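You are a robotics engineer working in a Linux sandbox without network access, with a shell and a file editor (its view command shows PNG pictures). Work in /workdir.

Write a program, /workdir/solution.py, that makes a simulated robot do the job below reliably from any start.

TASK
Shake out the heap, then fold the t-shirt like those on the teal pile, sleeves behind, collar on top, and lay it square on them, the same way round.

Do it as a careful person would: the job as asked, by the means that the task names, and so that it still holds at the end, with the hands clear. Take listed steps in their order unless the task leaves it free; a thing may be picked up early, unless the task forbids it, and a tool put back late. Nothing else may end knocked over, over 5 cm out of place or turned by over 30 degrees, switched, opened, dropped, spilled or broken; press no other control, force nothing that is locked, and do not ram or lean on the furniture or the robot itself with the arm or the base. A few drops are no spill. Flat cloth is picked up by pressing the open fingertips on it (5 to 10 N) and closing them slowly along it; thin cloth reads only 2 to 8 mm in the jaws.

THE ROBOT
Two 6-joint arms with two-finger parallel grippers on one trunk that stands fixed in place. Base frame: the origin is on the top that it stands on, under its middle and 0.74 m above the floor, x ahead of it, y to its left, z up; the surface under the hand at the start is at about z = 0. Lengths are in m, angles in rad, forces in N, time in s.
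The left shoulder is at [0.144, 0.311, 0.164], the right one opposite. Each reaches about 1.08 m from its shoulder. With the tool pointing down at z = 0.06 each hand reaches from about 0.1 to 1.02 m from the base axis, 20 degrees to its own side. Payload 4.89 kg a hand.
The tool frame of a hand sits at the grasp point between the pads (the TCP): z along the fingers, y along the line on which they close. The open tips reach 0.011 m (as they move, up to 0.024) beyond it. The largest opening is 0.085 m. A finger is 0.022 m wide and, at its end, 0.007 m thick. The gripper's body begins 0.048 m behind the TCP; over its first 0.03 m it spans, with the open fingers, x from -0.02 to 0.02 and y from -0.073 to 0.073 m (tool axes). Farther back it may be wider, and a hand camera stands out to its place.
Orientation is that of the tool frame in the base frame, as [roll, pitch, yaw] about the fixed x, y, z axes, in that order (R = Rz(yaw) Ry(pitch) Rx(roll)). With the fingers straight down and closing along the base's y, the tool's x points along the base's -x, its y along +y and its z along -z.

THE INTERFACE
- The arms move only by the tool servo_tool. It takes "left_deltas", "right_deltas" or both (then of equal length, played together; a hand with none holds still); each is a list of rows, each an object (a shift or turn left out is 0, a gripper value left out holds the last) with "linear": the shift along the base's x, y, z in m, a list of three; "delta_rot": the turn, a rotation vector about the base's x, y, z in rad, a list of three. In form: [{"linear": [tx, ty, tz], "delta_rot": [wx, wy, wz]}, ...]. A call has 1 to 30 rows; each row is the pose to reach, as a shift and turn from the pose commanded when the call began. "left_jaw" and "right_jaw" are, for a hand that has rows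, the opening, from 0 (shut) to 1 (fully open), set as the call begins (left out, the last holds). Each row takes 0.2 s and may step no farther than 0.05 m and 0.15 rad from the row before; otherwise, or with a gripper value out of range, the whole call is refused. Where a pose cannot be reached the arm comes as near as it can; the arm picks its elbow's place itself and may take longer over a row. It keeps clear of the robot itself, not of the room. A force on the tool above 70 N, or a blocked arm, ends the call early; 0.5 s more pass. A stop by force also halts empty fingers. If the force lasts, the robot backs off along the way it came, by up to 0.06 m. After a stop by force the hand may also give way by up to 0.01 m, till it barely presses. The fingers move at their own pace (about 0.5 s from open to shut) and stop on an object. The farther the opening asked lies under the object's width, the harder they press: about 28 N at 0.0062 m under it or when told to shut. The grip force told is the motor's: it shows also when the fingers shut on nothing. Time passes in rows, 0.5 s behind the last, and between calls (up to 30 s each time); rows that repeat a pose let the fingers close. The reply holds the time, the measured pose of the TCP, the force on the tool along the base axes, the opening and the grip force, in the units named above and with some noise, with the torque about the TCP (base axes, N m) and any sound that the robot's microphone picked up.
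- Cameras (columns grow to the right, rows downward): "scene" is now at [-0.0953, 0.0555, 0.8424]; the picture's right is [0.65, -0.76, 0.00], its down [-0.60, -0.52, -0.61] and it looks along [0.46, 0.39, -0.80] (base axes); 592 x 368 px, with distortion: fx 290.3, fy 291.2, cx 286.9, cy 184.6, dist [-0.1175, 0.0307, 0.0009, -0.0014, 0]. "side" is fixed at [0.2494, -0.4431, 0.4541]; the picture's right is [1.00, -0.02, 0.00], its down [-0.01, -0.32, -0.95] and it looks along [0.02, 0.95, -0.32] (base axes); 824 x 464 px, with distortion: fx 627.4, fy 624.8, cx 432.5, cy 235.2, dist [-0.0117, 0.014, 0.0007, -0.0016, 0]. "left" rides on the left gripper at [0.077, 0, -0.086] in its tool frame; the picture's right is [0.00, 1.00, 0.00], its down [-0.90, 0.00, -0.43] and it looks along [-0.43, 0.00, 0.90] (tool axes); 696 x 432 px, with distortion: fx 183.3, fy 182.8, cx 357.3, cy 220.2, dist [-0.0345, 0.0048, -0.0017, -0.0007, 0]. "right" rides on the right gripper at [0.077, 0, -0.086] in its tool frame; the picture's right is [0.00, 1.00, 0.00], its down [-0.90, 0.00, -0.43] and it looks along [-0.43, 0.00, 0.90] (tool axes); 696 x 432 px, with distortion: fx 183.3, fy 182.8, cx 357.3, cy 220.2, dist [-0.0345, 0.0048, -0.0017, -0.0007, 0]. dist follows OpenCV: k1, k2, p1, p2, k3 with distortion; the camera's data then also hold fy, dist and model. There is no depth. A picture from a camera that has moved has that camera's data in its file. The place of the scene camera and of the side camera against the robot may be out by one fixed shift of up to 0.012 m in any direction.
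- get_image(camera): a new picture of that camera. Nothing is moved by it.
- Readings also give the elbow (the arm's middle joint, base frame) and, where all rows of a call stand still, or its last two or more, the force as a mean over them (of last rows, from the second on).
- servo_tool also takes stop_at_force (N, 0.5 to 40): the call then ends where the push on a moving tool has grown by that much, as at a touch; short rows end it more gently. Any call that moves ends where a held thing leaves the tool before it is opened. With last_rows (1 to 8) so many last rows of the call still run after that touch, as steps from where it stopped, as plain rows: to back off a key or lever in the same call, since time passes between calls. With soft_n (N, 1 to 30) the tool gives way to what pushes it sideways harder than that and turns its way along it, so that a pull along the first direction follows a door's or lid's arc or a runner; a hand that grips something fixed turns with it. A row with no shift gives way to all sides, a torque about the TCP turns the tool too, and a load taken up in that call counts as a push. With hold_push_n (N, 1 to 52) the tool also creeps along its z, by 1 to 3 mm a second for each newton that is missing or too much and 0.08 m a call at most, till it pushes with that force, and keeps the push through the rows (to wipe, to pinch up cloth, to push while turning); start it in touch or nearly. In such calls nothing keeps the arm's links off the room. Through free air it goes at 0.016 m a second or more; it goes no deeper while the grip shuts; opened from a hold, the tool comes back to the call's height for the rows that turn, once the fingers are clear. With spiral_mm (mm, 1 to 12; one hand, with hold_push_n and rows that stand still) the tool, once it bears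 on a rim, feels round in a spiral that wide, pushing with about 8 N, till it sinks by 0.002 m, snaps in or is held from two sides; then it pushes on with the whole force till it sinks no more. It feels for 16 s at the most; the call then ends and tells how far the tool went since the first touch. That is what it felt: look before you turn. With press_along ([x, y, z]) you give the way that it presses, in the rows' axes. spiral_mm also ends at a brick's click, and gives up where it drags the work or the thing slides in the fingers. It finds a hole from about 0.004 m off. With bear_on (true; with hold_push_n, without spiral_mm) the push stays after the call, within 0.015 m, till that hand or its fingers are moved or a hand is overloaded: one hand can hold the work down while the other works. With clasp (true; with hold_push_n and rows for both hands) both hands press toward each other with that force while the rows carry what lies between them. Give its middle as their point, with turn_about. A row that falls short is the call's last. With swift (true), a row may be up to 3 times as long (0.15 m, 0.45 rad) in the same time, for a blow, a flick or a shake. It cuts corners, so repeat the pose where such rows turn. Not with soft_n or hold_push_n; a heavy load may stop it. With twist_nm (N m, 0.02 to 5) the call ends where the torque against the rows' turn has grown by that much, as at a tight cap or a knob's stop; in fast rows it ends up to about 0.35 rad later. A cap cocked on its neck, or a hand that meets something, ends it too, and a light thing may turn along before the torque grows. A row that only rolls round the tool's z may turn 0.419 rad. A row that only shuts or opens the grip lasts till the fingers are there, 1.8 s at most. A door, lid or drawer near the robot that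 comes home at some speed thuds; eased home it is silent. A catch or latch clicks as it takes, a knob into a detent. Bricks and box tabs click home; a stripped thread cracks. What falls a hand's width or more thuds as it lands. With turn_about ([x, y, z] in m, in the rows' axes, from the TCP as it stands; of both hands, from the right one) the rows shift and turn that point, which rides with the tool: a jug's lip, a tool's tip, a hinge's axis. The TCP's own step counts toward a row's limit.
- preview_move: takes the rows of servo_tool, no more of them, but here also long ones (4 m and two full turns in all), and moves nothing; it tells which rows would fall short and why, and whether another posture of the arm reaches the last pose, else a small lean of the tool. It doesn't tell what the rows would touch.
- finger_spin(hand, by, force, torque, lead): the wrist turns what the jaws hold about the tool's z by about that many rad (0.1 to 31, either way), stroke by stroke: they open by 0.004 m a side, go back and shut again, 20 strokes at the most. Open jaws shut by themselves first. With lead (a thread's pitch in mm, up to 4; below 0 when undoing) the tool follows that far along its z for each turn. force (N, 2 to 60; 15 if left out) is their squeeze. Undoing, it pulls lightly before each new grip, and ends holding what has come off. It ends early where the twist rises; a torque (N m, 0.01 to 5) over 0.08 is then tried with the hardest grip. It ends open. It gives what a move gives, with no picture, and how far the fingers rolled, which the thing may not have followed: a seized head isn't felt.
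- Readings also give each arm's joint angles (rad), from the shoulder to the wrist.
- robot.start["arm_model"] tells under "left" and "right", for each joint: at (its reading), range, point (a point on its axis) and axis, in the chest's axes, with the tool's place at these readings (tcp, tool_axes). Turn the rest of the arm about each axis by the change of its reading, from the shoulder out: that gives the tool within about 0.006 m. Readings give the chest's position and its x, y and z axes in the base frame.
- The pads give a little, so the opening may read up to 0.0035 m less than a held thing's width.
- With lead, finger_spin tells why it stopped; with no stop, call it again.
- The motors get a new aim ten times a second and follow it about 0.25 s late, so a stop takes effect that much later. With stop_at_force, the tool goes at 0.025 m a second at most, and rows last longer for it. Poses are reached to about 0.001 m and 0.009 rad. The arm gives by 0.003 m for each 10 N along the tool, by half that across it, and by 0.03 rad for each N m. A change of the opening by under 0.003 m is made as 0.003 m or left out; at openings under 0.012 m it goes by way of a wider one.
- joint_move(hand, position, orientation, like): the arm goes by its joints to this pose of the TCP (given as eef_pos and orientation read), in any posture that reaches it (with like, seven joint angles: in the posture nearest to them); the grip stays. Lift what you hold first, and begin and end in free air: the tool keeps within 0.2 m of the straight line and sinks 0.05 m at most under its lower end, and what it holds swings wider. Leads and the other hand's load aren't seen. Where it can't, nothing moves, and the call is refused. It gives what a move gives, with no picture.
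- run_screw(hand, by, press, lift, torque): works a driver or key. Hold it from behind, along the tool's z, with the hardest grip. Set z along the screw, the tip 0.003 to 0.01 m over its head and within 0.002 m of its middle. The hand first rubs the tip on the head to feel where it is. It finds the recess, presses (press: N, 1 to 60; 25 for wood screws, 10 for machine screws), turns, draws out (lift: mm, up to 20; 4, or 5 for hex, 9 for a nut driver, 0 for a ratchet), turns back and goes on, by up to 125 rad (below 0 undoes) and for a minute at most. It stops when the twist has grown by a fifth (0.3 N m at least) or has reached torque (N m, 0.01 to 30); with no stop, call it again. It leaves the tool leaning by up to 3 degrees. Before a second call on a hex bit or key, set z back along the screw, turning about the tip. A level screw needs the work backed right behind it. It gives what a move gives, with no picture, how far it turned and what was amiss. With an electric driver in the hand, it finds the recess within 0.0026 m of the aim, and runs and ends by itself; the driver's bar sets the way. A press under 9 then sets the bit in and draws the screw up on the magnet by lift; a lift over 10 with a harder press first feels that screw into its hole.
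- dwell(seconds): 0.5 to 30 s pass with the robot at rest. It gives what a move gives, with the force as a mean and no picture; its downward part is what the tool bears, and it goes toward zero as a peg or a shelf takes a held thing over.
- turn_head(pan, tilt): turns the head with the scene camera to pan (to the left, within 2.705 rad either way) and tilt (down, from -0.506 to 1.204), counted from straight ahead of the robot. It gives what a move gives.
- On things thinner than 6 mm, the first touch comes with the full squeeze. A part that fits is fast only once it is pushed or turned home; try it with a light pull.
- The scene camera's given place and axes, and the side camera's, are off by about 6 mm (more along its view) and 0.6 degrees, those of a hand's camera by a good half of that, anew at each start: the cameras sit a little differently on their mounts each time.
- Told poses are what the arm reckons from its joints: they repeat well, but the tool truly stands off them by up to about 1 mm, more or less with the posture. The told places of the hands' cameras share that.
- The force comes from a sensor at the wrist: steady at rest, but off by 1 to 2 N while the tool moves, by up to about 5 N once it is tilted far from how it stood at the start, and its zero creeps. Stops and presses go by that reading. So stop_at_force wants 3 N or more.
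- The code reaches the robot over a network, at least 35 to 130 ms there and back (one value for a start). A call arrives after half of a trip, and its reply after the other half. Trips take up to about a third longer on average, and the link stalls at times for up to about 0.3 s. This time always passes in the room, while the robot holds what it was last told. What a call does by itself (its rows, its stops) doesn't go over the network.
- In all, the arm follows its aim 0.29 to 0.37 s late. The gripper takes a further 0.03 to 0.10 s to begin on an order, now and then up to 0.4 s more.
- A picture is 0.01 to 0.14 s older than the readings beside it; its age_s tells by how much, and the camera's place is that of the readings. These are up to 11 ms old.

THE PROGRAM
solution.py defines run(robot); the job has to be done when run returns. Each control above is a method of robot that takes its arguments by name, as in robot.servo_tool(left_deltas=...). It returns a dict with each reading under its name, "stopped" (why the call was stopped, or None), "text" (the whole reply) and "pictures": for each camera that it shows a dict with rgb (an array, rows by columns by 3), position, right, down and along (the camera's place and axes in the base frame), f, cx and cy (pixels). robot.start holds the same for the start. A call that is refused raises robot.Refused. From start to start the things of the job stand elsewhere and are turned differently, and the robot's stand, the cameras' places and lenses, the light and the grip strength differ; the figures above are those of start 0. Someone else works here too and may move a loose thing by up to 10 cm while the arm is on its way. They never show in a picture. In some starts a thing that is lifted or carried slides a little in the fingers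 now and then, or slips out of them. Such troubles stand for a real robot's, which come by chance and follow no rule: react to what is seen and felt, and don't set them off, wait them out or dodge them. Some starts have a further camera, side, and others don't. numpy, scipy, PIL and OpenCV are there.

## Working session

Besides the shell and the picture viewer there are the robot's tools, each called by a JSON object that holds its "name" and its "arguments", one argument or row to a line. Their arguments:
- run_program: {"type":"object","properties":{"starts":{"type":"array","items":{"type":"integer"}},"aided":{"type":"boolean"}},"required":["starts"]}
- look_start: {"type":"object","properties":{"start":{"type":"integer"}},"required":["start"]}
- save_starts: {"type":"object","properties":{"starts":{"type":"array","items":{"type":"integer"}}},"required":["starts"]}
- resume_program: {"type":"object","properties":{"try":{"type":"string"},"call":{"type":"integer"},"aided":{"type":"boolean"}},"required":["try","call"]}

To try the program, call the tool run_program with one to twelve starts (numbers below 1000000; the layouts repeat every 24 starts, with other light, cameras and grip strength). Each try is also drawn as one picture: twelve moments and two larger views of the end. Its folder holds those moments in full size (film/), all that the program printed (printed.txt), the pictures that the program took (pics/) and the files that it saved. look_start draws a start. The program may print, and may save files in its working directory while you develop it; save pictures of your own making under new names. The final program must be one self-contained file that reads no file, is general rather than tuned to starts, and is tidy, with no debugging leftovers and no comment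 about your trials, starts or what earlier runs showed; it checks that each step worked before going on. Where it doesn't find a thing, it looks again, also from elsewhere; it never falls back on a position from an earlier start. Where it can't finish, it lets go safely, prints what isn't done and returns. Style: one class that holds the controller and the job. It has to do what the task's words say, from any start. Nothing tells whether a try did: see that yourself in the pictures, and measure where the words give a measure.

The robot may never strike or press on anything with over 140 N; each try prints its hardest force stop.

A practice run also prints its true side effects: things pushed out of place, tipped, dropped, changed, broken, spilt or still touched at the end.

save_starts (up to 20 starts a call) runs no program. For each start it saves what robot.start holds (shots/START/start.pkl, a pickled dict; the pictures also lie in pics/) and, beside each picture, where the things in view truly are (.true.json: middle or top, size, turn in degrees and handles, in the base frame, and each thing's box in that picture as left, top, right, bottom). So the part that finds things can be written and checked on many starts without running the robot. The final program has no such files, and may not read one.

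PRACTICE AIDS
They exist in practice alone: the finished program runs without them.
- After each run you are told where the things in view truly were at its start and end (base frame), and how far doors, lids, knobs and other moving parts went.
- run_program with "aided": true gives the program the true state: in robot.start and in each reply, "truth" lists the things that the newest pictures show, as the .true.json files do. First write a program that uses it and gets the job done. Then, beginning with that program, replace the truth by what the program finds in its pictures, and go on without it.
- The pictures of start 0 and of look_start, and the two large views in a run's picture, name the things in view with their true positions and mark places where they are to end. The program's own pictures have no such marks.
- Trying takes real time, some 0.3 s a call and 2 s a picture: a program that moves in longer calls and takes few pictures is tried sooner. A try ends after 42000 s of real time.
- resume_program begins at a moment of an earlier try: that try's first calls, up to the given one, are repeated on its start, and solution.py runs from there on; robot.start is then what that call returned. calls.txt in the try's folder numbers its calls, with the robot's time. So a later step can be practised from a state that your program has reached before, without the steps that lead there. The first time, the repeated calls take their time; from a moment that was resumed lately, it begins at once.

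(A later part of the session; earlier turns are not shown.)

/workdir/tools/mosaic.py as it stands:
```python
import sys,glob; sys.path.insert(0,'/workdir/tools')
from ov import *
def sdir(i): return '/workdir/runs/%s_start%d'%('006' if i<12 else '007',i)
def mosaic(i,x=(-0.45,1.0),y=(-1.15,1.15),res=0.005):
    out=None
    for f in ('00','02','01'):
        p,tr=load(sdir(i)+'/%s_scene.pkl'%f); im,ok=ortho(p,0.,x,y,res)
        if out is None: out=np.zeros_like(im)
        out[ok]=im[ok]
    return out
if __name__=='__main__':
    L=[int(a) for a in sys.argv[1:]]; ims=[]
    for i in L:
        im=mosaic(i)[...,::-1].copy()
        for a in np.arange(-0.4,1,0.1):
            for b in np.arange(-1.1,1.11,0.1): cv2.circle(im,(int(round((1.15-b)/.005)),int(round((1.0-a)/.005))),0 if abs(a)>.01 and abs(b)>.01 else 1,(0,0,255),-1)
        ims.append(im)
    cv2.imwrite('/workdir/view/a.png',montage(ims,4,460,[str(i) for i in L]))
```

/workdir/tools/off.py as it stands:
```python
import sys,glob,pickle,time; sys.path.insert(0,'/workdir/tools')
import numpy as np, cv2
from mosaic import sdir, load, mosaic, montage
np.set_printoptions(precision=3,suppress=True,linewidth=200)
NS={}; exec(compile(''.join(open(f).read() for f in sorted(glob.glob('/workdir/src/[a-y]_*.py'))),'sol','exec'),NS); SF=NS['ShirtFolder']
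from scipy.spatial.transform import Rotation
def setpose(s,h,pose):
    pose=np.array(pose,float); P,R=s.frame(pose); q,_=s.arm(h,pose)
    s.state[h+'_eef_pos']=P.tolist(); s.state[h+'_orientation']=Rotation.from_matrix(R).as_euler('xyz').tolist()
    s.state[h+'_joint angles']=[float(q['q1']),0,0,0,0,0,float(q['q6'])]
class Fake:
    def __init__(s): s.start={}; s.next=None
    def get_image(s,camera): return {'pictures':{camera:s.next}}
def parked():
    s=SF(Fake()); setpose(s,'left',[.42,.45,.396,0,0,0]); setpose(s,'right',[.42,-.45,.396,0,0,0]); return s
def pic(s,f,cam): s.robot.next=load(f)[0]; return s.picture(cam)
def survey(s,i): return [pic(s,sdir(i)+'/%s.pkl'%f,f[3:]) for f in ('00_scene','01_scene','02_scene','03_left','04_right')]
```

View /workdir/view/a.png

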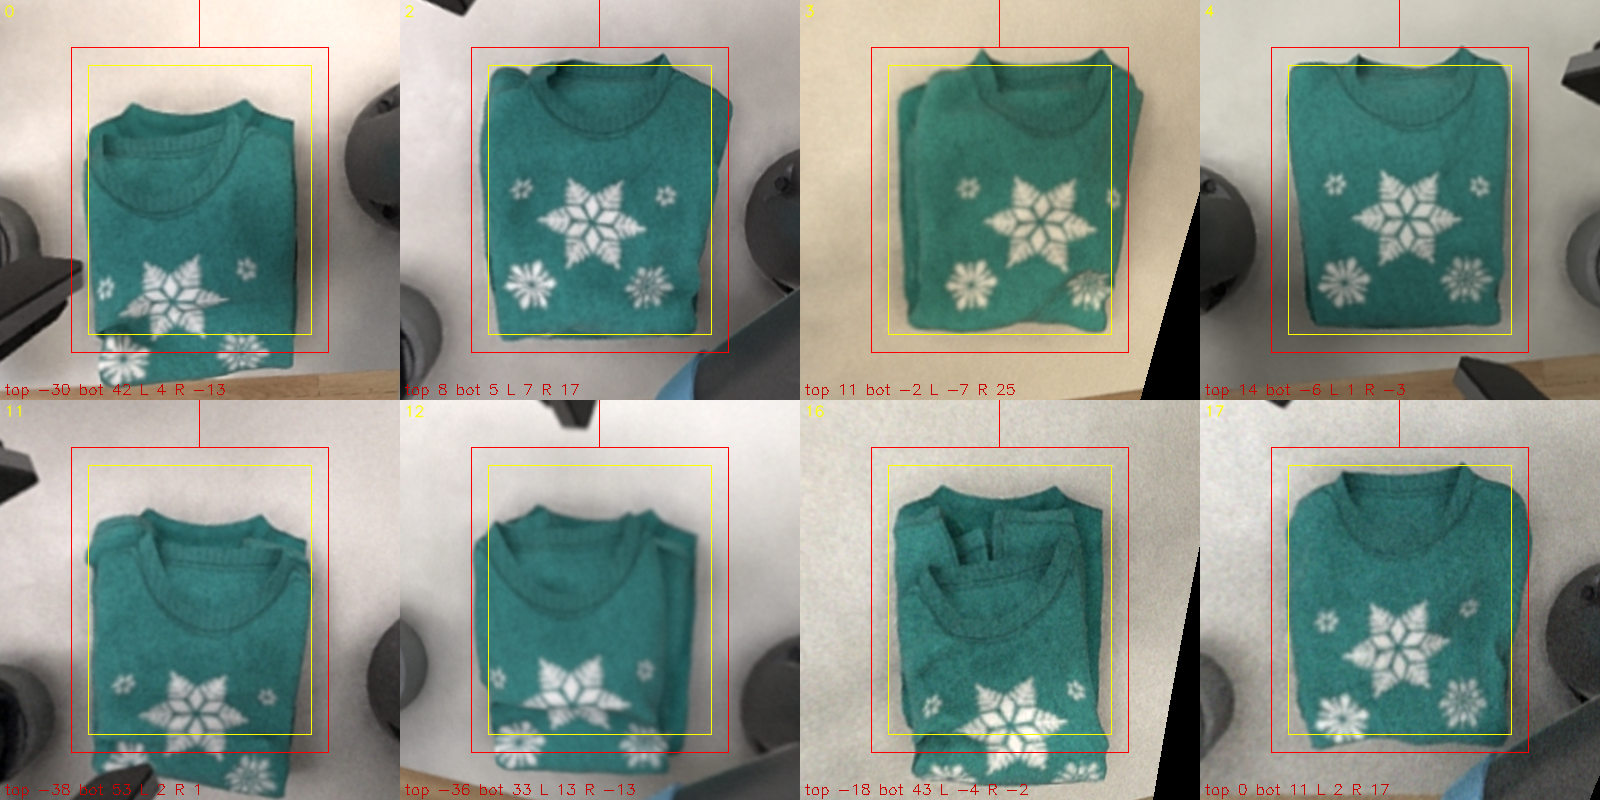

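```bash
cd /workdir && for n in 4 2 17 3 11 0 16 12; do echo "== $n"; sed -n '/STEP halve/,$p' runs/024_start$n/log.txt | grep -E "PLAN|PACKET|PINCH|BOX halve" | cut -c1-220; done; sed -n '/STEP stack/,$p' runs/024_start11/log.txt | cut -c1-230
```

```text
== 4
BOX halve {'centre': array([ 0.416, -0.089]), 'heading': np.float64(-1.05719033081782), 'size': array([0.438, 0.163])}
PLAN halve cost 1.7 apart 0.020
PLAN   left slack 0.020 [ 0.373  0.099  0.001 -2.628  0.188  0.175] [ 0.563 -0.239  0.02  -2.628 -0.029  0.252] spin 0 leans 0.26 0.25
PLAN   right slack 0.033 [ 0.281  0.047  0.002  0.514 -0.356 -0.132] [ 0.472 -0.291  0.02   0.514 -0.326 -0.245] spin 0 leans 0.38 0.41
PINCH halve [0.0044, 0.0068]
PACKET (array([ 0.418, -0.113]), np.float64(-0.9619081582049365), np.float64(0.2278144809200742), np.float64(0.1628382393774905))
PLAN stack cost 6.1 apart 0.012
PLAN   left slack 0.005 [ 0.474 -0.097  0.003 -2.533  0.119  0.266] [ 0.009  0.263  0.056 -1.67  -0.829  0.015] spin 49 leans 0.29 0.83
PLAN   right slack 0.017 [ 0.383 -0.16   0.003  0.609 -0.291 -0.02 ] [-0.002  0.153  0.056  1.471  0.271  0.015] spin 49 leans 0.29 0.27
PINCH stack [0.008, 0.0076]
== 2
BOX halve {'centre': array([0.412, 0.094]), 'heading': np.float64(1.1517288876691345), 'size': array([0.424, 0.167])}
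PLAN halve cost 1.4 apart 0.023
PLAN   left slack 0.020 [ 0.285 -0.051  0.001 -0.419 -0.253  0.047] [ 0.45   0.321  0.02  -0.419 -0.321  0.242] spin 0 leans 0.26 0.40
PLAN   right slack 0.021 [ 0.388 -0.097  0.001  2.723  0.204 -0.157] [ 0.553  0.275  0.02   2.723  0.117 -0.196] spin 0 leans 0.26 0.23
PINCH halve [0.004, 0.0067]
PACKET (array([0.46 , 0.129]), np.float64(1.3521161454007191), np.float64(0.23031261264449862), np.float64(0.1632473100435229))
PLAN stack cost 27.3 apart 0.001
PLAN   left slack 0.031 [ 0.518  0.136  0.006 -0.219  0.456 -0.255] [ 0.032 -0.255  0.048 -1.681  0.531  0.017] spin -84 leans 0.52 0.53
PLAN   right slack -0.019 [ 0.41   0.16   0.006  2.923 -0.521 -0.038] [ 0.044 -0.146  0.048  1.46  -0.829  0.017] spin -84 leans 0.52 0.83
PINCH stack [0.0079, 0.0079]
== 17
BOX halve {'centre': array([0.451, 0.09 ]), 'heading': np.float64(1.170555705521286), 'size': array([0.44 , 0.168])}
PLAN halve cost 1.5 apart 0.021
PLAN   left slack 0.037 [ 0.33  -0.057  0.001 -0.4   -0.254  0.042] [ 0.479  0.297  0.02  -0.4   -0.32   0.242] spin 0 leans 0.26 0.40
PLAN   right slack 0.027 [ 0.431 -0.1    0.001  2.741  0.207 -0.153] [ 0.581  0.254  0.02   2.741 -0.023 -0.255] spin 0 leans 0.26 0.26
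PINCH halve [0.0036, 0.0072]
PACKET (array([0.459, 0.114]), np.float64(1.2250643067723699), np.float64(0.2119088575671965), np.float64(0.16807114962054243))
PLAN stack cost 23.9 apart 0.016
PLAN   left slack 0.041 [ 0.508  0.117  0.006 -0.346  0.42  -0.311] [ 0.027 -0.251  0.052 -1.571  0.53   0.   ] spin -70 leans 0.52 0.53
PLAN   right slack -0.011 [ 0.423  0.148  0.008  2.796 -0.639  0.071] [ 0.027 -0.161  0.052  1.571 -0.83   0.   ] spin -70 leans 0.64 0.83
PINCH stack [0.0077, 0.0077]
== 3
BOX halve {'centre': array([ 0.291, -0.201]), 'heading': np.float64(2.620575746089299), 'size': array([0.435, 0.169])}
PLAN halve cost 4.5 apart 0.017
PLAN   left slack 0.012 [ 0.476 -0.24   0.002 -2.092  0.239  0.295] [ 0.141 -0.048  0.02  -2.092  0.732 -0.03 ] spin 0 leans 0.38 0.73
PLAN   right slack 0.014 [ 0.42  -0.339 -0.001  1.05  -0.01  -0.138] [ 0.085 -0.147  0.02   1.05  -0.089  0.112] spin 0 leans 0.14 0.14
PINCH halve [0.0063, 0.0045]
PACKET (array([ 0.24 , -0.141]), np.float64(2.8472217140377323), np.float64(0.22226257530255764), np.float64(0.16696869783314983))
PLAN stack cost 4.9 apart 0.016
PLAN   left slack 0.032 [ 0.238 -0.083  0.008 -1.865  0.325  0.555] [ 0.476  0.246  0.056 -1.713  0.445  0.276] spin 9 leans 0.64 0.52
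PLAN   right slack 0.011 [ 0.206 -0.188  0.002  1.276  0.18   0.076] [ 0.461  0.137  0.056  1.429  0.007 -0.163] spin 9 leans 0.20 0.16
PINCH stack [0.0072, 0.0081]
== 11
BOX halve {'centre': array([0.425, 0.135]), 'heading': np.float64(1.2537407405924017), 'size': array([0.442, 0.167])}
PLAN halve cost 1.9 apart 0.015
PLAN   left slack 0.026 [ 0.437  0.339  0.001 -0.317 -0.219  0.135] [ 0.319 -0.02   0.02  -0.317 -0.123  0.198] spin 0 leans 0.26 0.23
PLAN   right slack 0.016 [ 0.536  0.306  0.001  2.825  0.231 -0.097] [ 0.419 -0.052  0.02   2.825  0.316 -0.24 ] spin 0 leans 0.25 0.40
PINCH halve [0.0072, 0.0061]
PACKET (array([0.426, 0.124]), np.float64(4.449278612465367), np.float64(0.22388611813292209), np.float64(0.16909759359406612))
PLAN stack cost 5.8 apart 0.005
PLAN   left slack 0.019 [ 0.474  0.091  0.006 -0.263  0.522  0.015] [ 0.046 -0.241  0.056 -1.508  0.83   0.009] spin -71 leans 0.52 0.83
PLAN   right slack 0.023 [ 0.368  0.119  0.006  2.878 -0.444  0.275] [ 0.039 -0.131  0.056  1.633 -0.27   0.009] spin -71 leans 0.52 0.27
PINCH stack [0.0076, 0.0103]
== 0
BOX halve {'centre': array([0.334, 0.046]), 'heading': np.float64(0.29209820481049453), 'size': array([0.162, 0.432])}
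BOX halve {'centre': array([0.333, 0.046]), 'heading': np.float64(-1.2793395110434342), 'size': array([0.43 , 0.163])}
PLAN halve cost 2.1 apart 0.018
PLAN   left slack 0.050 [ 0.44  -0.123  0.002 -2.85   0.376  0.05 ] [ 0.339  0.215  0.02  -2.85   0.437 -0.057] spin 0 leans 0.38 0.44
PLAN   right slack 0.026 [ 0.342 -0.153  0.001  0.291 -0.222 -0.129] [ 0.24   0.186  0.02   0.291  0.017 -0.477] spin 0 leans 0.26 0.48
PINCH halve [0.0084, 0.0077]
PACKET (array([0.321, 0.088]), np.float64(1.8745555876033912), np.float64(0.21259583528618342), np.float64(0.16130702694410465))
PLAN stack cost 6.4 apart 0.006
PLAN   left slack 0.014 [ 0.358  0.12   0.005 -2.838  0.403 -0.031] [-0.042 -0.157  0.054 -1.633  0.57  -0.009] spin 69 leans 0.40 0.57
PLAN   right slack 0.014 [ 0.272  0.093  0.005  0.304 -0.313 -0.255] [-0.048 -0.247  0.054  1.508 -0.53  -0.009] spin 69 leans 0.40 0.53
PINCH stack [0.0087, 0.0096]
== 16
BOX halve {'centre': array([ 0.304, -0.144]), 'heading': np.float64(2.629853799852971), 'size': array([0.435, 0.159])}
PLAN halve cost 3.0 apart 0.014
PLAN   left slack 0.017 [ 0.168 -0.007  0.002 -2.083  0.131  0.356] [ 0.47  -0.176  0.02  -2.083  0.245  0.326] spin 0 leans 0.38 0.41
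PLAN   right slack 0.013 [ 0.117 -0.098 -0.001  1.059 -0.114 -0.08 ] [ 0.418 -0.267  0.02   1.059 -0.052 -0.171] spin 0 leans 0.14 0.18
PINCH halve [0.0081, 0.0087]
PACKET (array([ 0.339, -0.176]), np.float64(5.904452991569552), np.float64(0.2281708591196862), np.float64(0.159980861357778))
PLAN stack cost 2.9 apart 0.018
PLAN   left slack 0.011 [ 0.377 -0.132  0.006 -1.95   0.046  0.52 ] [ 0.471  0.22   0.062 -1.816  0.151  0.333] spin 8 leans 0.52 0.37
PLAN   right slack 0.023 [ 0.336 -0.234  0.001  1.192 -0.139  0.055] [ 0.444  0.113  0.062  1.326 -0.146 -0.164] spin 8 leans 0.15 0.22
PINCH stack [0.0084, 0.0129]
== 12
BOX halve {'centre': array([0.427, 0.121]), 'heading': np.float64(1.197808631904394), 'size': array([0.449, 0.154])}
PLAN halve cost 2.5 apart 0.015
PLAN   left slack 0.023 [ 0.461  0.315  0.002 -0.373 -0.327  0.193] [ 0.323 -0.037  0.02  -0.373 -0.398  0.056] spin 0 leans 0.38 0.40
PLAN   right slack 0.027 [ 0.543  0.283  0.001  2.769  0.255 -0.035] [ 0.405 -0.07   0.02   2.769  0.319 -0.241] spin 0 leans 0.26 0.40
PINCH halve [0.0044, 0.0076]
PACKET (array([0.439, 0.096]), np.float64(4.329028505168212), np.float64(0.22027917862010013), np.float64(0.15440502269287398))
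PLAN stack cost 5.3 apart 0.003
PLAN   left slack 0.019 [ 0.483  0.058  0.005 -0.383  0.404 -0.001] [ 0.046 -0.26   0.054 -1.326  0.826  0.036] spin -54 leans 0.40 0.83
PLAN   right slack 0.010 [ 0.381  0.099  0.005 -0.383 -0.292  0.279] [ 0.019 -0.154  0.054 -1.326 -0.054  0.036] spin -54 leans 0.40 0.07
PINCH stack [0.0084, 0.0084]
STEP stack 157.3 (array([0.382, 0.002]), np.float64(4.395333394182195))
    servo_tool 7 t 159.7 real 8 L [ 0.303 -0.067  0.101 -0.317 -0.121  0.198] [0.2, -0.2, -0.3] 0.0251 R [ 0.094 -0.109  0.25   2.002  0.001 -0.002] [-0.3, 0.1, -1.4] 0.0851 
BOX stack {'centre': array([ 0.123, -0.181]), 'heading': np.float64(0.06241881176700571), 'size': array([0.221, 0.185])}
BOX stack {'centre': array([ 0.123, -0.181]), 'heading': np.float64(0.06241881176700567), 'size': array([0.221, 0.185])}
    servo_tool 3 t 161.2 real 1 L [ 0.423 -0.062  0.27  -1.006  0.004  0.006] [-0.1, 0.4, -0.1] 0.0851 R [ 0.094 -0.108  0.25   2.002  0.003 -0.002] [0.1, -0.5, -1.0] 0.0851 
PACKET (array([0.426, 0.124]), np.float64(4.449278612465367), np.float64(0.22388611813292209), np.float64(0.16909759359406612))
PLAN stack cost 5.8 apart 0.005
PLAN   left slack 0.019 [ 0.474  0.091  0.006 -0.263  0.522  0.015] [ 0.046 -0.241  0.056 -1.508  0.83   0.009] spin -71 leans 0.52 0.83
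PLAN   right slack 0.023 [ 0.368  0.119  0.006  2.878 -0.444  0.275] [ 0.039 -0.131  0.056  1.633 -0.27   0.009] spin -71 leans 0.52 0.27
    servo_tool 6 t 163.6 real 2 L [ 0.474  0.09   0.091 -0.259  0.526  0.014] [-0.2, -0.1, 0.8] 0.0593 R [ 0.368  0.119  0.09   2.874 -0.442  0.284] [-1.0, 0.3, 0.9] 0.06 
    servo_tool 3 t 164.8 real 22 L [ 0.474  0.091  0.007 -0.262  0.524  0.013] [-0.5, 0.6, 1.5] 0.0593 R [ 0.368  0.12   0.007  2.883 -0.447  0.268] [-1.0, -0.4, 2.4] 0.0604 
    servo_tool 1 t 166.1 real 55 L [ 0.474  0.091  0.007 -0.271  0.525  0.009] [-1.0, 0.8, 3.4] 0.0429 R [ 0.367  0.12   0.008  2.883 -0.446  0.274] [-0.5, -0.5, 5.9] 0.0429 
    servo_tool 1 t 167.4 real 56 L [ 0.474  0.09   0.008 -0.271  0.524  0.015] [0.7, -0.6, 7.9] 0.0274 R [ 0.368  0.12   0.01   2.882 -0.448  0.274] [-0.5, -2.1, 8.9] 0.0274 
    servo_tool 1 t 169.3 real 94 L [ 0.475  0.09   0.01  -0.268  0.525  0.012] [-0.2, 0.1, 8.7] 0.0133 R [ 0.368  0.12   0.012  2.881 -0.451  0.269] [0.4, 0.0, 7.9] 0.0144 
    servo_tool 1 t 171.0 real 80 L [ 0.475  0.09   0.01  -0.268  0.523  0.011] [0.4, 0.8, 9.1] 0.0076 R [ 0.368  0.12   0.012  2.883 -0.45   0.274] [-0.7, -1.3, 8.8] 0.0103 
PINCH stack [0.0076, 0.0103]
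    servo_tool 26 t 177.1 real 301 L [ 0.26  -0.226  0.305 -1.504  0.826  0.012] [0.0, 2.5, 0.0] 0.0072 R [ 0.254 -0.118  0.304  1.631 -0.272  0.005] [-0.5, -1.8, 0.6] 0.0087 
    dwell 0 t 178.2 real 52 L [ 0.26  -0.226  0.305 -1.503  0.826  0.011] [0.0, 2.2, 0.0] 0.0072 R [ 0.254 -0.118  0.304  1.634 -0.273  0.006] [-0.7, -1.7, 0.5] 0.0087 
    servo_tool 10 t 181.1 real 152 L [ 0.047 -0.242  0.059 -1.514  0.833  0.013] [3.2, 2.2, 8.7] 0.0072 R [ 0.04  -0.131  0.058  1.632 -0.283  0.004] [2.8, -1.8, 6.6] 0.0095 
    servo_tool 5 t 183.1 real 81 L [ 0.005 -0.242  0.138 -1.505  0.824  0.009] [-0.2, 0.6, 0.3] 0.038 R [-0.001 -0.133  0.139  1.635 -0.514  0.011] [-0.3, 0.2, 1.3] 0.0388 
DONE stack 183.1 None {'centre': array([ 0.123, -0.181]), 'heading': np.float64(0.06241881176700567), 'size': array([0.221, 0.185]), 'top': np.float64(0.038)}
STEP check 183.1 ()
    servo_tool 6 t 185.3 real 8 L [ 0.35   0.     0.17  -1.503  0.009  0.001] [-0.2, -0.3, -0.4] 0.038 R [ 0.114 -0.149  0.251  1.996 -0.177  0.301] [-0.5, -1.2, -0.4] 0.0851 
DONE check 185.3 None 
```

```bash
cd /workdir && R=0.2 Z=0.015 tools/py tools/v.py 024 4,2,17,3,11,0,16,12 400 4 'stack_look#-1'
```

```text
(no output)
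```

View /workdir/view/a.png

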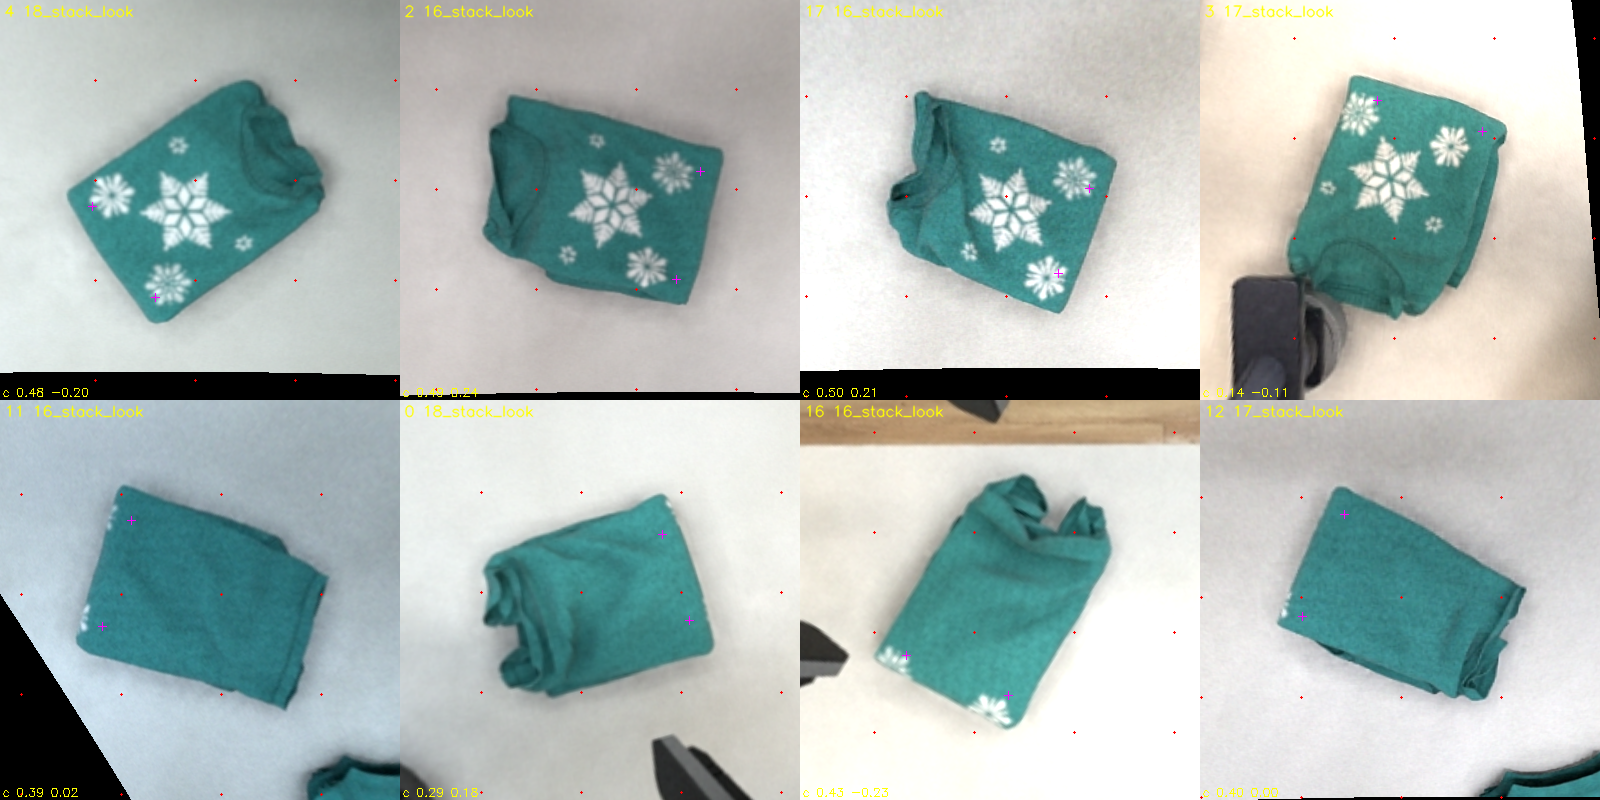

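```bash
cd /workdir && R=0.3 tools/py tools/v.py 024 4,2,11,0 400 4 'spread_out_look#-1' 'fold_sides_look#-1' 'halve_look#-1' 'r:stack_hangsi'
```

```text
(no output)
```

View /workdir/view/a.png

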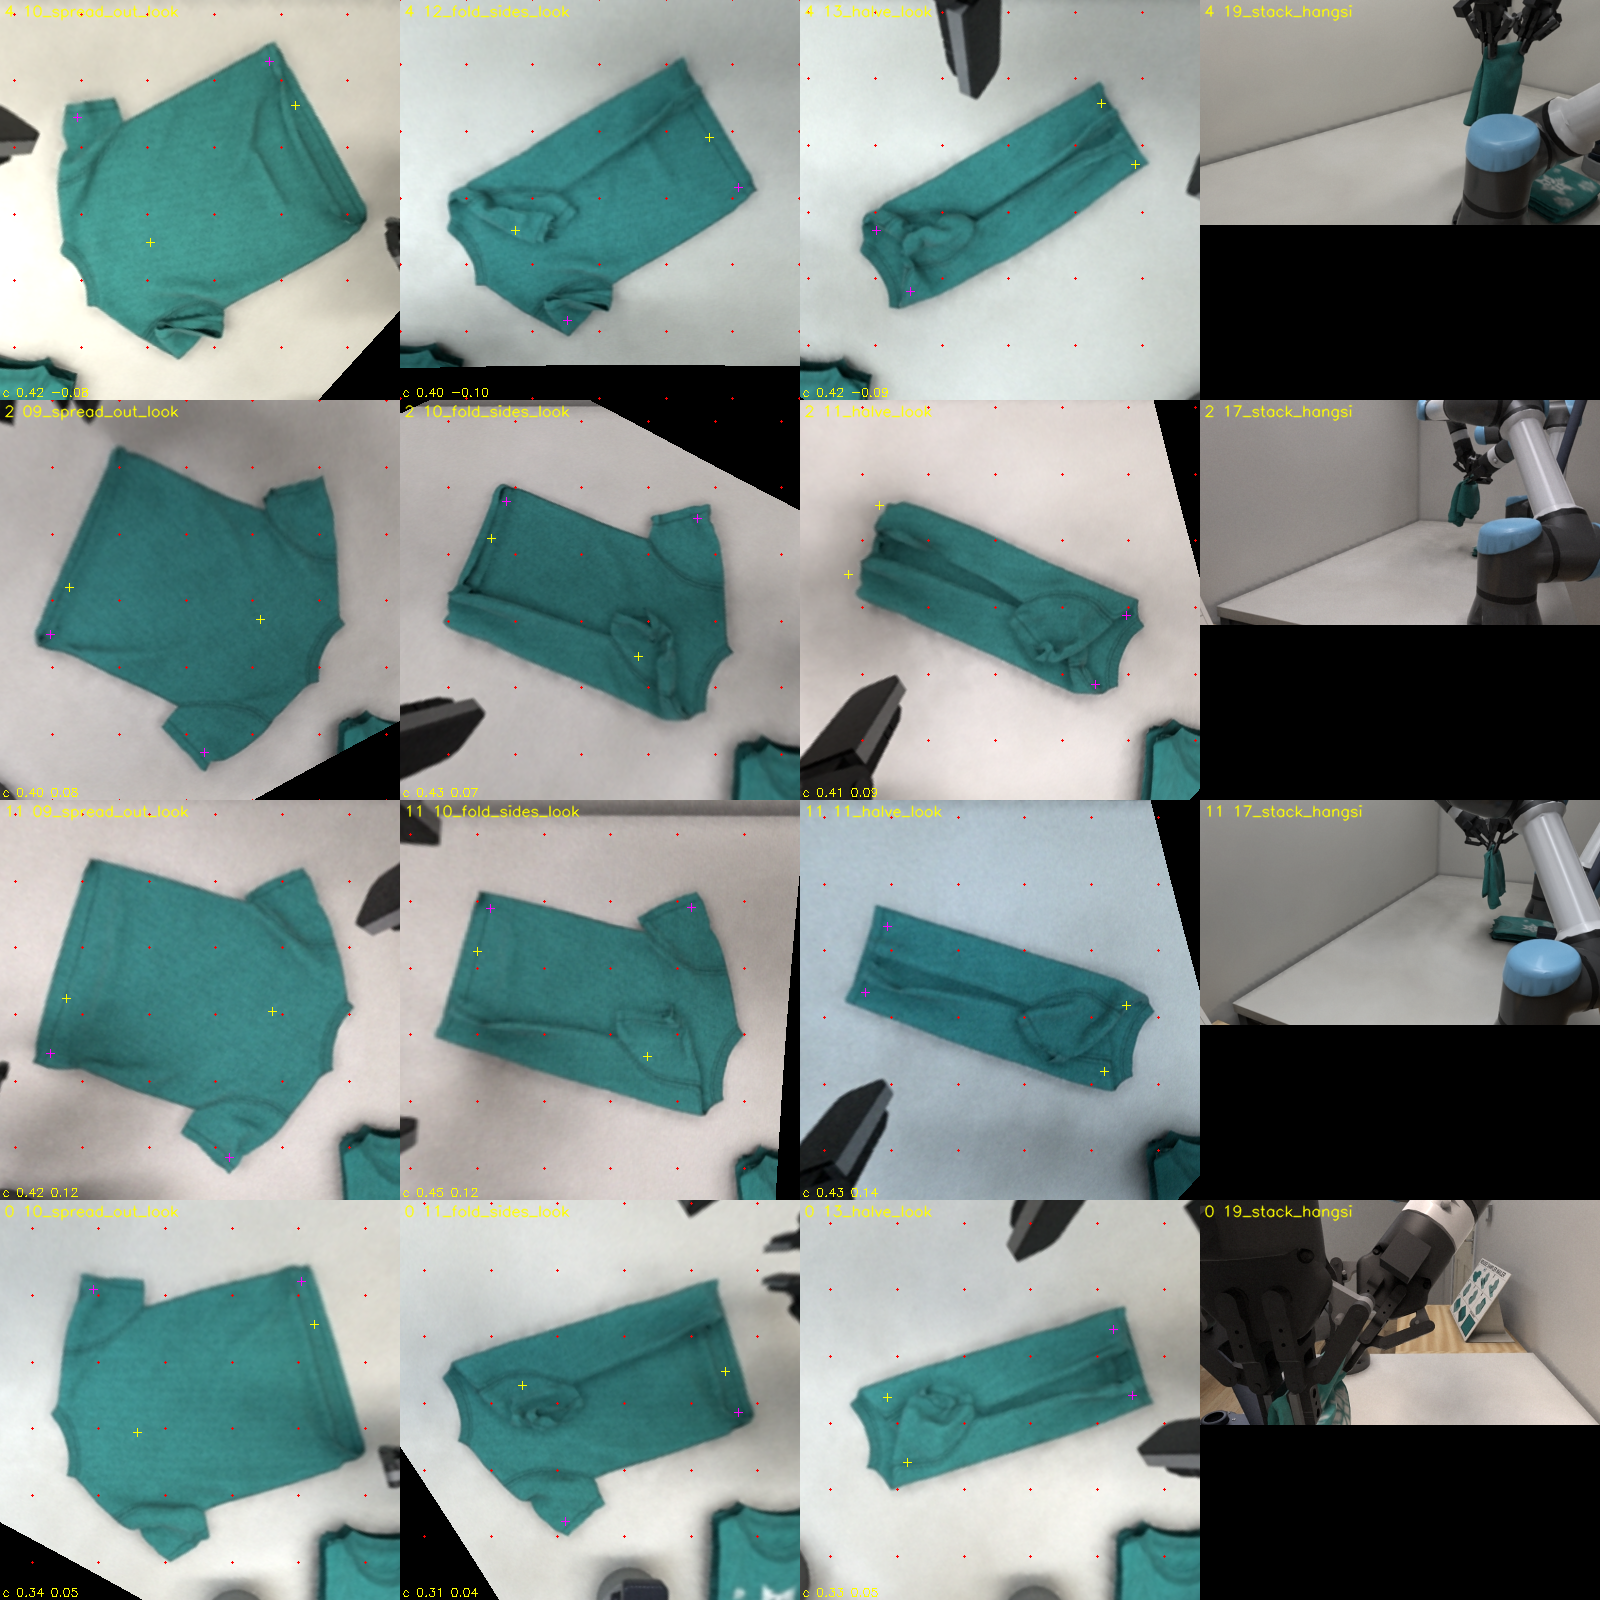

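```bash
cd /workdir && cat tools/off.py | head -40; cat tools/ed.py; cat tools/mk.sh; cat tools/mock.py; ls shots | head -40; cat shots/2/pics/*scene*.true.json 2>/dev/null | head -60
```

```text
import sys,glob,pickle,time; sys.path.insert(0,'/workdir/tools')
import numpy as np, cv2
from mosaic import sdir, load, mosaic, montage
np.set_printoptions(precision=3,suppress=True,linewidth=200)
NS={}; exec(compile(''.join(open(f).read() for f in sorted(glob.glob('/workdir/src/[a-y]_*.py'))),'sol','exec'),NS); SF=NS['ShirtFolder']
from scipy.spatial.transform import Rotation
def setpose(s,h,pose):
    pose=np.array(pose,float); P,R=s.frame(pose); q,_=s.arm(h,pose)
    s.state[h+'_eef_pos']=P.tolist(); s.state[h+'_orientation']=Rotation.from_matrix(R).as_euler('xyz').tolist()
    s.state[h+'_joint angles']=[float(q['q1']),0,0,0,0,0,float(q['q6'])]
class Fake:
    def __init__(s): s.start={}; s.next=None
    def get_image(s,camera): return {'pictures':{camera:s.next}}
def parked():
    s=SF(Fake()); setpose(s,'left',[.42,.45,.396,0,0,0]); setpose(s,'right',[.42,-.45,.396,0,0,0]); return s
def pic(s,f,cam): s.robot.next=load(f)[0]; return s.picture(cam)
def survey(s,i): return [pic(s,sdir(i)+'/%s.pkl'%f,f[3:]) for f in ('00_scene','01_scene','02_scene','03_left','04_right')]
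def sub(f,a,b):
    f='/workdir/src/'+f; t=open(f).read(); assert t.count(a)==1,(f,a,t.count(a)); open(f,'w').write(t.replace(a,b))
def cut(f,start,end,new):
    f='/workdir/src/'+f; t=open(f).read(); i=t.index(start); j=t.index(end,i) if end else len(t); open(f,'w').write(t[:i]+new+t[j:])
export OMP_NUM_THREADS=1 OPENBLAS_NUM_THREADS=1; cd /workdir
a=(); b=(); i=0; for s in "$@"; do if ((i++%2)); then a+=($s); else b+=($s); fi; done
tools/py tools/mock.py ${a[@]} & tools/py tools/mock.py ${b[@]}; wait
for s in "$@"; do echo == $s $(grep -E "PLACE" /tmp/mock_start$s/log.txt | sed 's/np.float64//;s/array//')  $(grep -E "PLAN [a-z]" /tmp/mock_start$s/log.txt | awk '{print $4}');  grep -E "NEG|FAIL" /tmp/mock_start$s/log.txt | cut -c1-200; done
"""kinematic mock: no cloth physics; the shirt's outline is scripted by stage"""
from off import *
import os
src=''.join(open(f).read() for f in sorted(glob.glob('/workdir/src/*.py'))); G={}; exec(compile(src,'solution','exec'),G); open('/tmp/sol.py','w').write(src)
L=pickle.load(open('/workdir/tools/layouts.pkl','rb'))
class Mock:
    class Refused(Exception): pass
    def __init__(m,i):
        m.i=i; m.start=pickle.load(open('/workdir/shots/%d/start.pkl'%i,'rb')); m.s=s=SF(m); s.state=dict(m.start); s.table=L[i]['table']; s.pile=L[i]['pile']; m.worst={}; m.n=0; m.rel=[]
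        c=L[i]['cuffs']; a=s.angle(c[1]-c[0]); m.poly=c.mean(0)+np.array([(-.125,.012),(-.08,-.05),(-.04,-.09),(.04,-.09),(.085,-.04),(.126,0),(.085,.04),(.04,.09),(-.04,.09),(-.07,.05)])@s.axes(a); m.print=None
    def reply(m): return dict(m.s.state,stopped=None)
    def turn_head(m,pan,tilt): m.s.state['head pan, tilt']=[pan,tilt]; m.s.state['t']+=1.3; return m.reply()
    def dwell(m,seconds): m.s.state['t']+=seconds; return m.reply()
    def servo_tool(m,**k):
        s=m.s; P={}; n=0
        for h in ('left','right'):
            rows=k.get(h+'_deltas')
            if rows is None: continue
            assert 0<len(rows)<=30 and n in(0,len(rows)); n=len(rows)
            p0,R0=s.frame(s.pose(h)); pl,Rl=p0,R0; P[h]=[]; f=3 if k.get('swift') else 1
            for r in rows:
                p=p0+r.get('linear',[0,0,0]); R=Rotation.from_rotvec(r.get('delta_rot',[0,0,0])).as_matrix()@R0
                assert np.linalg.norm(p-pl)<=0.05*f and Rotation.from_matrix(R@Rl.T).magnitude()<=0.15*f,(p-pl,Rotation.from_matrix(R@Rl.T).magnitude())
                pl,Rl=p,R; s.state[h+'_eef_pos']=p.tolist(); s.state[h+'_orientation']=Rotation.from_matrix(R).as_euler('xyz').tolist(); q=s.pose(h); setpose(s,h,q); P[h].append(q)
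            if h+'_jaw' in k:
                was=s.state[h+'_grip_width']; s.state[h+'_grip_width']=max(0.085*k[h+'_jaw'],0.004)
                if was<0.005 and k[h+'_jaw']>0: m.rel.append(P[h][0][:2])
                if k[h+'_jaw']==0: m.got=np.array([s.pose(x)[:2] for x in m.job.busy])
        sp={}
        for h in ('left','right'):
            sl,sp[h]=s.slack(h,np.array(P.get(h,[s.pose(h)]*n))); key=(m.job.step,'free' if k.get('swift') else 'work'); m.worst[key]=min(m.worst.get(key,1),sl.min())
            if sl.min()<-0.008: G['log']('NEG',h,np.round(sl,3),P.get(h,[0]*n)[sl.argmin()])
        ap=s.apart(sp['left'],sp['right']); m.worst[key]=min(m.worst[key],ap.min())
        if ap.min()<-0.008: G['log']('NEG apart',np.round(ap,3))
        if m.rel: m.released(np.array(m.rel)); m.rel=[]
        s.state['t']=round(s.state['t']+0.2*n+0.6+(0.6 if 'hold_push_n' in k else 0),1); return m.reply()
    def released(m,p):
        s=m.s; m.n+=1; c=p.mean(0); a=s.angle(p[0]-p[-1])-np.pi/2; sym=lambda h:np.vstack([h,np.array(h)[::-1]*[1,-1]])
        if m.n==1 and np.cos(m.job.place[1])<0: a+=np.pi
        if m.n==1: m.poly=c+sym([(-.31,.157),(-.07,.157),(-.05,.22),(.015,.25)])@s.axes(a); m.print=c-0.05*s.unit(a)
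        if m.n==2: a=a+np.pi*(np.cos(a-m.job.place[1])<0); m.c,m.a=c-0.2*s.unit(a),a; m.half=np.array([(0.22,0.157),(-0.04,0.157),(-0.03,0.215),(-0.11,0.26),(-0.21,0.058),(-0.22,0.05),(-0.212,0)]); m.poly=m.c+sym(m.half)@s.axes(a); m.print=None
        strip=np.array([(.22,.08),(-.2,.08),(-.21,.058),(-.22,.05),(-.212,0)])
        if m.n==3:
            sg=np.sign((m.got.mean(0)-m.c)@s.axes(m.a)[1]); m.poly=m.c+np.vstack([strip,m.half[::-1]*[1,-1]])*[1,sg]@s.axes(m.a)
        if m.n==4: m.poly=m.c+sym(strip)@s.axes(m.a)
        if m.n==5:
            sg=np.sign((c-m.c)@s.unit(m.a)); m.poly=m.c+sym([(.245,0),(.25,.05),(.225,.085),(.025,.085)])@s.axes(m.a)*sg; m.print=m.c+0.1*s.unit(m.a)*sg
        if m.n==6: m.poly=None
    def get_image(m,camera):
        s=m.s
        if camera in('scene','side'):
            k=int(round(s.state['head pan, tilt'][0]/0.9))+1; return {'pictures':{camera:load(sdir(m.i)+'/%02d_scene.pkl'%k)[0]}}
        l=s.lens(camera); P,R=s.frame(s.pose(camera)); p=dict(l,position=P+R@l['position'],**{k:R@l[k] for k in('right','down','along')})
        im=np.full(l['rgb'].shape,150,'u1')
        def draw(poly,z,col):
            poly=np.vstack([np.linspace(a,b,12) for a,b in zip(poly,np.roll(poly,-1,0))]); u,v,ok=s.project(p,np.c_[poly,np.full(len(poly),z)])
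            if ok.sum()>2: cv2.fillPoly(im,[np.round(np.c_[u,v][ok]*16).astype('i4')],col,cv2.LINE_AA,4)
        star=np.array([(0.045 if k%2 else 0.025)*s.unit(k*np.pi/6) for k in range(12)])
        if m.poly is not None: draw(m.poly,0.004,(45,110,100))
        if m.poly is not None and m.print is not None: draw(m.print+star,0.004,(160,160,160))
        q=s.pile; draw(q['centre']+q['size']/2*np.array([(1,1),(1,-1),(-1,-1),(-1,1)])@s.axes(q['heading']),0.038,(45,110,100)); draw(q['centre']-0.03*s.unit(q['heading'])+star,0.042,(160,160,160))
        p['rgb']=im; return {'pictures':{camera:p}}
if __name__=='__main__':
    for i in map(int,sys.argv[1:]):
        d='/tmp/mock_start%d'%i; os.system('rm -rf %s; mkdir %s'%(d,d)); os.chdir(d); G['_log']=None; G['variant'](i); t=time.time()
        m=Mock(i); m.job=G['Dev'](m); m.job.extra=False; m.job.do_job()
        print(i,'t',m.s.state['t'],'cpu %.0f'%(time.time()-t),'released',m.n,{k:round(float(v),3) for k,v in m.worst.items() if v<-0.002},flush=True)
0
1
10
11
12
13
14
15
16
17
18
19
2
20
21
22
23
24
25
26
27
3
4
48
49
5
6
7
8
9
{"time_s": 0.0, "things": [{"name": "snowflake t-shirt", "centre": [0.294, 0.233, 0.032], "corners": [[0.222, 0.32, 0.004], [0.291, 0.106, 0.008], [0.368, 0.153, 0.002], [0.269, 0.353, 0.003]], "top_z": 0.111, "own_corners": [[0.22, 0.261, 0.001], [0.29, 0.239, 0.001], [0.3, 0.123, 0.001], [0.275, 0.326, 0.001]], "lies_open": 0.21, "neck": [0.362, 0.179, 0.005], "box": [293, 186, 373, 258]}, {"name": "mailer leaflet", "centre": [0.619, 0.88, 0.113], "size": [0.42, 0.193, 0.265], "yaw": -90.0, "tilt": 0, "foot_top_z": [-0.02, 0.245], "box": [180, -5, 290, 75]}]}
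```

```bash
cd /workdir && for d in runs/023* runs/024*; do echo "$d $(grep -E 'DONE (survey|stack)' $d/log.txt | sed -E "s/.*'centre': array\(\[([^]]*)\]\), 'heading': np.float64\(([-0-9.]{5})[^)]*\).*'top': np.float64\(([0-9.]{5}).*/(\1 h \2 top \3)/" | tr '\n' ' ') $(grep -E '^(STEP (shake|turn)|FAIL)' $d/log.txt | awk '{printf "%s:%s ", $2,$3}') end $(grep -E '^DONE' $d/log.txt | tail -1 | cut -d' ' -f2,3)"; done
```

```text
runs/023_start0 ( 0.034, -0.208 h -0.05 top 0.036) ( 0.036, -0.207 h -0.06 top 0.036)  shake_out:22.8 turn_over:52.0  end check 178.2
runs/023_start11 ( 0.125, -0.177 h 0.041 top 0.036) ( 0.123, -0.18  h 0.062 top 0.036)  shake_out:26.7 turn_over:66.4  end check 193.7
runs/023_start12 ( 0.115, -0.179 h 0.244 top 0.036) ( 0.11 , -0.186 h 0.244 top 0.036)  shake_out:20.8 turn_over:57.2  end check 180.5
runs/023_start13 (0.416, 0.193 h 3.141 top 0.036) (0.42 , 0.188 h 3.091 top 0.036)  shake_out:19.8 turn_over:53.5  end check 183.5
runs/023_start16 (0.374, 0.179 h 2.896 top 0.044) (0.379, 0.188 h 2.896 top 0.044)  shake_out:33.3 turn_over:75.2  end check 215.3
runs/023_start17 ( 0.102, -0.204 h -0.04 top 0.034) ( 0.104, -0.208 h 1.942 top 0.034)  shake_out:42.4 turn_over:78.2  end check 215.9
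runs/023_start2 ( 0.113, -0.207 h -0.11 top 0.032) ( 0.113, -0.207 h -0.12 top 0.032)  shake_out:23.1 turn_over:61.1  end check 179.9
runs/023_start20 DONE survey 13.2 [0.335 0.295] {'centre': array([ 0.121, -0.191]), 'heading': np.float64(-0.40489183211743396), 'size': array([0.224, 0.185]), 'top': np.float64(0.04)} DONE stack 175.6 None {'centre': array([ 0.121, -0.199]), 'heading': np.float64(-0.43240761250013277), 'size': array([0.223, 0.187]), 'top': np.float64(0.04)}  shake_out:20.0 turn_over:57.6  end check 177.1
runs/023_start3 (0.383, 0.191 h 2.999 top 0.038) (0.394, 0.202 h 2.999 top 0.038)  shake_out:40.0 turn_over:78.1  end check 214.7
runs/023_start4 (0.079, 0.203 h -0.09 top 0.036) (0.077, 0.202 h -0.11 top 0.036)  shake_out:19.8 turn_over:69.9  end check 188.3
runs/023_start5 (0.332, 0.032 h -2.54 top 0.032) (0.326, 0.024 h -2.54 top 0.032)  shake_out:42.2 turn_over:77.8  end check 209.8
runs/023_start7 (-0.01 , -0.196 h 0.260 top 0.038) (-0.011, -0.196 h 0.244 top 0.038)  shake_out:43.4 turn_over:93.9  end check 214.3
runs/024_start0 ( 0.034, -0.208 h -0.05 top 0.036) ( 0.036, -0.207 h -0.06 top 0.036)  shake_out:41.0 turn_over:89.8  end check 210.9
runs/024_start1 ( 0.082, -0.182 h 0.141 top 0.034) ( 0.081, -0.183 h 0.141 top 0.034)  shake_out:39.7 turn_over:81.0  end check 220.8
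runs/024_start11 ( 0.125, -0.177 h 0.041 top 0.038) ( 0.123, -0.181 h 0.062 top 0.038)  shake_out:36.7 turn_over:73.8  end check 185.3
runs/024_start12 ( 0.115, -0.179 h 0.244 top 0.036) ( 0.111, -0.187 h 0.244 top 0.036)  shake_out:30.2 turn_over:69.7  end check 198.9
runs/024_start13 (0.416, 0.193 h 3.141 top 0.036)  shake_out:20.7 turn_over:55.7 halve:140.1  end let_go 143.4
runs/024_start16 (0.374, 0.179 h 2.896 top 0.044) (0.378, 0.186 h 2.896 top 0.044)  shake_out:33.2 turn_over:75.8  end check 202.6
runs/024_start17 DONE survey 13.5 [0.28  0.203] {'centre': array([ 0.104, -0.205]), 'heading': np.float64(0.0), 'size': array([0.222, 0.184]), 'top': np.float64(0.034)} ( 0.103, -0.206 h -2.49 top 0.034)  shake_out:38.2 turn_over:74.5  end check 207.9
runs/024_start2 DONE survey 13.5 [0.295 0.224] {'centre': array([ 0.113, -0.207]), 'heading': np.float64(-0.1106574059280459), 'size': array([0.224, 0.186]), 'top': np.float64(0.03)} DONE stack 206.6 None {'centre': array([ 0.114, -0.209]), 'heading': np.float64(-0.11065713961193704), 'size': array([0.225, 0.186]), 'top': np.float64(0.03)}  shake_out:38.4 turn_over:74.5  end check 211.2
runs/024_start20 DONE survey 13.0 [0.335 0.295] {'centre': array([ 0.121, -0.191]), 'heading': np.float64(-0.40489183211743396), 'size': array([0.224, 0.185]), 'top': np.float64(0.04)} DONE stack 176.4 None {'centre': array([ 0.118, -0.196]), 'heading': np.float64(-0.40489169895937926), 'size': array([0.224, 0.185]), 'top': np.float64(0.04)}  shake_out:19.2 turn_over:57.3  end check 178.1
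runs/024_start3 (0.384, 0.191 h 2.999 top 0.038) (0.394, 0.202 h 2.999 top 0.038)  shake_out:37.5 turn_over:75.5  end check 202.8
runs/024_start4 (0.078, 0.203 h -0.09 top 0.038) (0.077, 0.201 h -0.09 top 0.038)  shake_out:37.2 turn_over:86.6  end check 210.5
runs/024_start9 (0.375, 0.12  h -3.14 top 0.032) (0.386, 0.114 h -3.14 top 0.032)  shake_out:29.1 turn_over:63.6  end check 194.0
```

```bash
cd /workdir && cat runs/024_start3/pics/012_*.json; echo; ls runs/024_start3/pics | tr '\n' ' '; echo; cat tools/mosaic.py | head -40; grep -l -i "fold" shots/3/pics/*.true.json; cat shots/3/pics/*scene*.true.json
```

```text
{"position": [0.3835, 0.1976, 0.3589], "right": [-0.4522, 0.8224, 0.3452], "down": [0.8643, 0.3087, 0.397], "along": [0.22, 0.4779, -0.8504], "f": 183.3, "cx": 357.3, "cy": 220.2, "fy": 182.8, "dist": [-0.0345, 0.0048, -0.0017, -0.0007, 0], "model": "radial", "age_s": 0.034}
000_left.json 000_left.png 000_right.json 000_right.png 000_scene.json 000_scene.png 000_side.json 000_side.png 003_scene.json 003_scene.png 005_scene.json 005_scene.png 007_scene.json 007_scene.png 009_left.json 009_left.png 010_right.json 010_right.png 012_left.json 012_left.png 015_left.json 015_left.png 018_right.json 018_right.png 040_right.json 040_right.png 056_right.json 056_right.png 069_right.json 069_right.png 081_right.json 081_right.png 091_side.json 091_side.png 092_left.json 092_left.png 093_right.json 093_right.png 097_left.json 097_left.png 099_right.json 099_right.png 101_right.json 101_right.png 112_side.json 112_side.png 113_scene.json 113_scene.png 115_side.json 115_side.png 116_left.json 116_left.png 117_right.json 117_right.png 120_left.json 120_left.png 
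import sys,glob; sys.path.insert(0,'/workdir/tools')
from ov import *
def sdir(i): return '/workdir/runs/%s_start%d'%('006' if i<12 else '007',i)
def mosaic(i,x=(-0.45,1.0),y=(-1.15,1.15),res=0.005):
    out=None
    for f in ('00','02','01'):
        p,tr=load(sdir(i)+'/%s_scene.pkl'%f); im,ok=ortho(p,0.,x,y,res)
        if out is None: out=np.zeros_like(im)
        out[ok]=im[ok]
    return out
if __name__=='__main__':
    L=[int(a) for a in sys.argv[1:]]; ims=[]
    for i in L:
        im=mosaic(i)[...,::-1].copy()
        for a in np.arange(-0.4,1,0.1):
            for b in np.arange(-1.1,1.11,0.1): cv2.circle(im,(int(round((1.15-b)/.005)),int(round((1.0-a)/.005))),0 if abs(a)>.01 and abs(b)>.01 else 1,(0,0,255),-1)
        ims.append(im)
    cv2.imwrite('/workdir/view/a.png',montage(ims,4,460,[str(i) for i in L]))
shots/3/pics/000_left.true.json
shots/3/pics/000_right.true.json
shots/3/pics/000_scene.true.json
shots/3/pics/000_side.true.json
{"time_s": 0.0, "things": [{"name": "snowflake t-shirt", "centre": [0.278, -0.302, 0.032], "corners": [[0.35, -0.39, 0.004], [0.283, -0.175, 0.008], [0.206, -0.222, 0.002], [0.303, -0.422, 0.003]], "top_z": 0.111, "own_corners": [[0.353, -0.33, 0.001], [0.283, -0.308, 0.001], [0.273, -0.192, 0.001], [0.297, -0.395, 0.001]], "lies_open": 0.2, "neck": [0.211, -0.247, 0.005], "box": [263, 159, 328, 226]}, {"name": "folded teal t-shirt", "centre": [0.386, 0.198, 0.031], "size": [0.189, 0.229, 0.021], "yaw": 81.0, "tilt": 0, "foot_top_z": [0.021, 0.042], "box": [86, 197, 160, 287]}, {"name": "folded teal t-shirt", "centre": [0.379, 0.205, 0.01], "size": [0.189, 0.229, 0.021], "yaw": 80.0, "tilt": 0, "foot_top_z": [-0.002, 0.022], "box": [95, 201, 164, 289]}]}
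```

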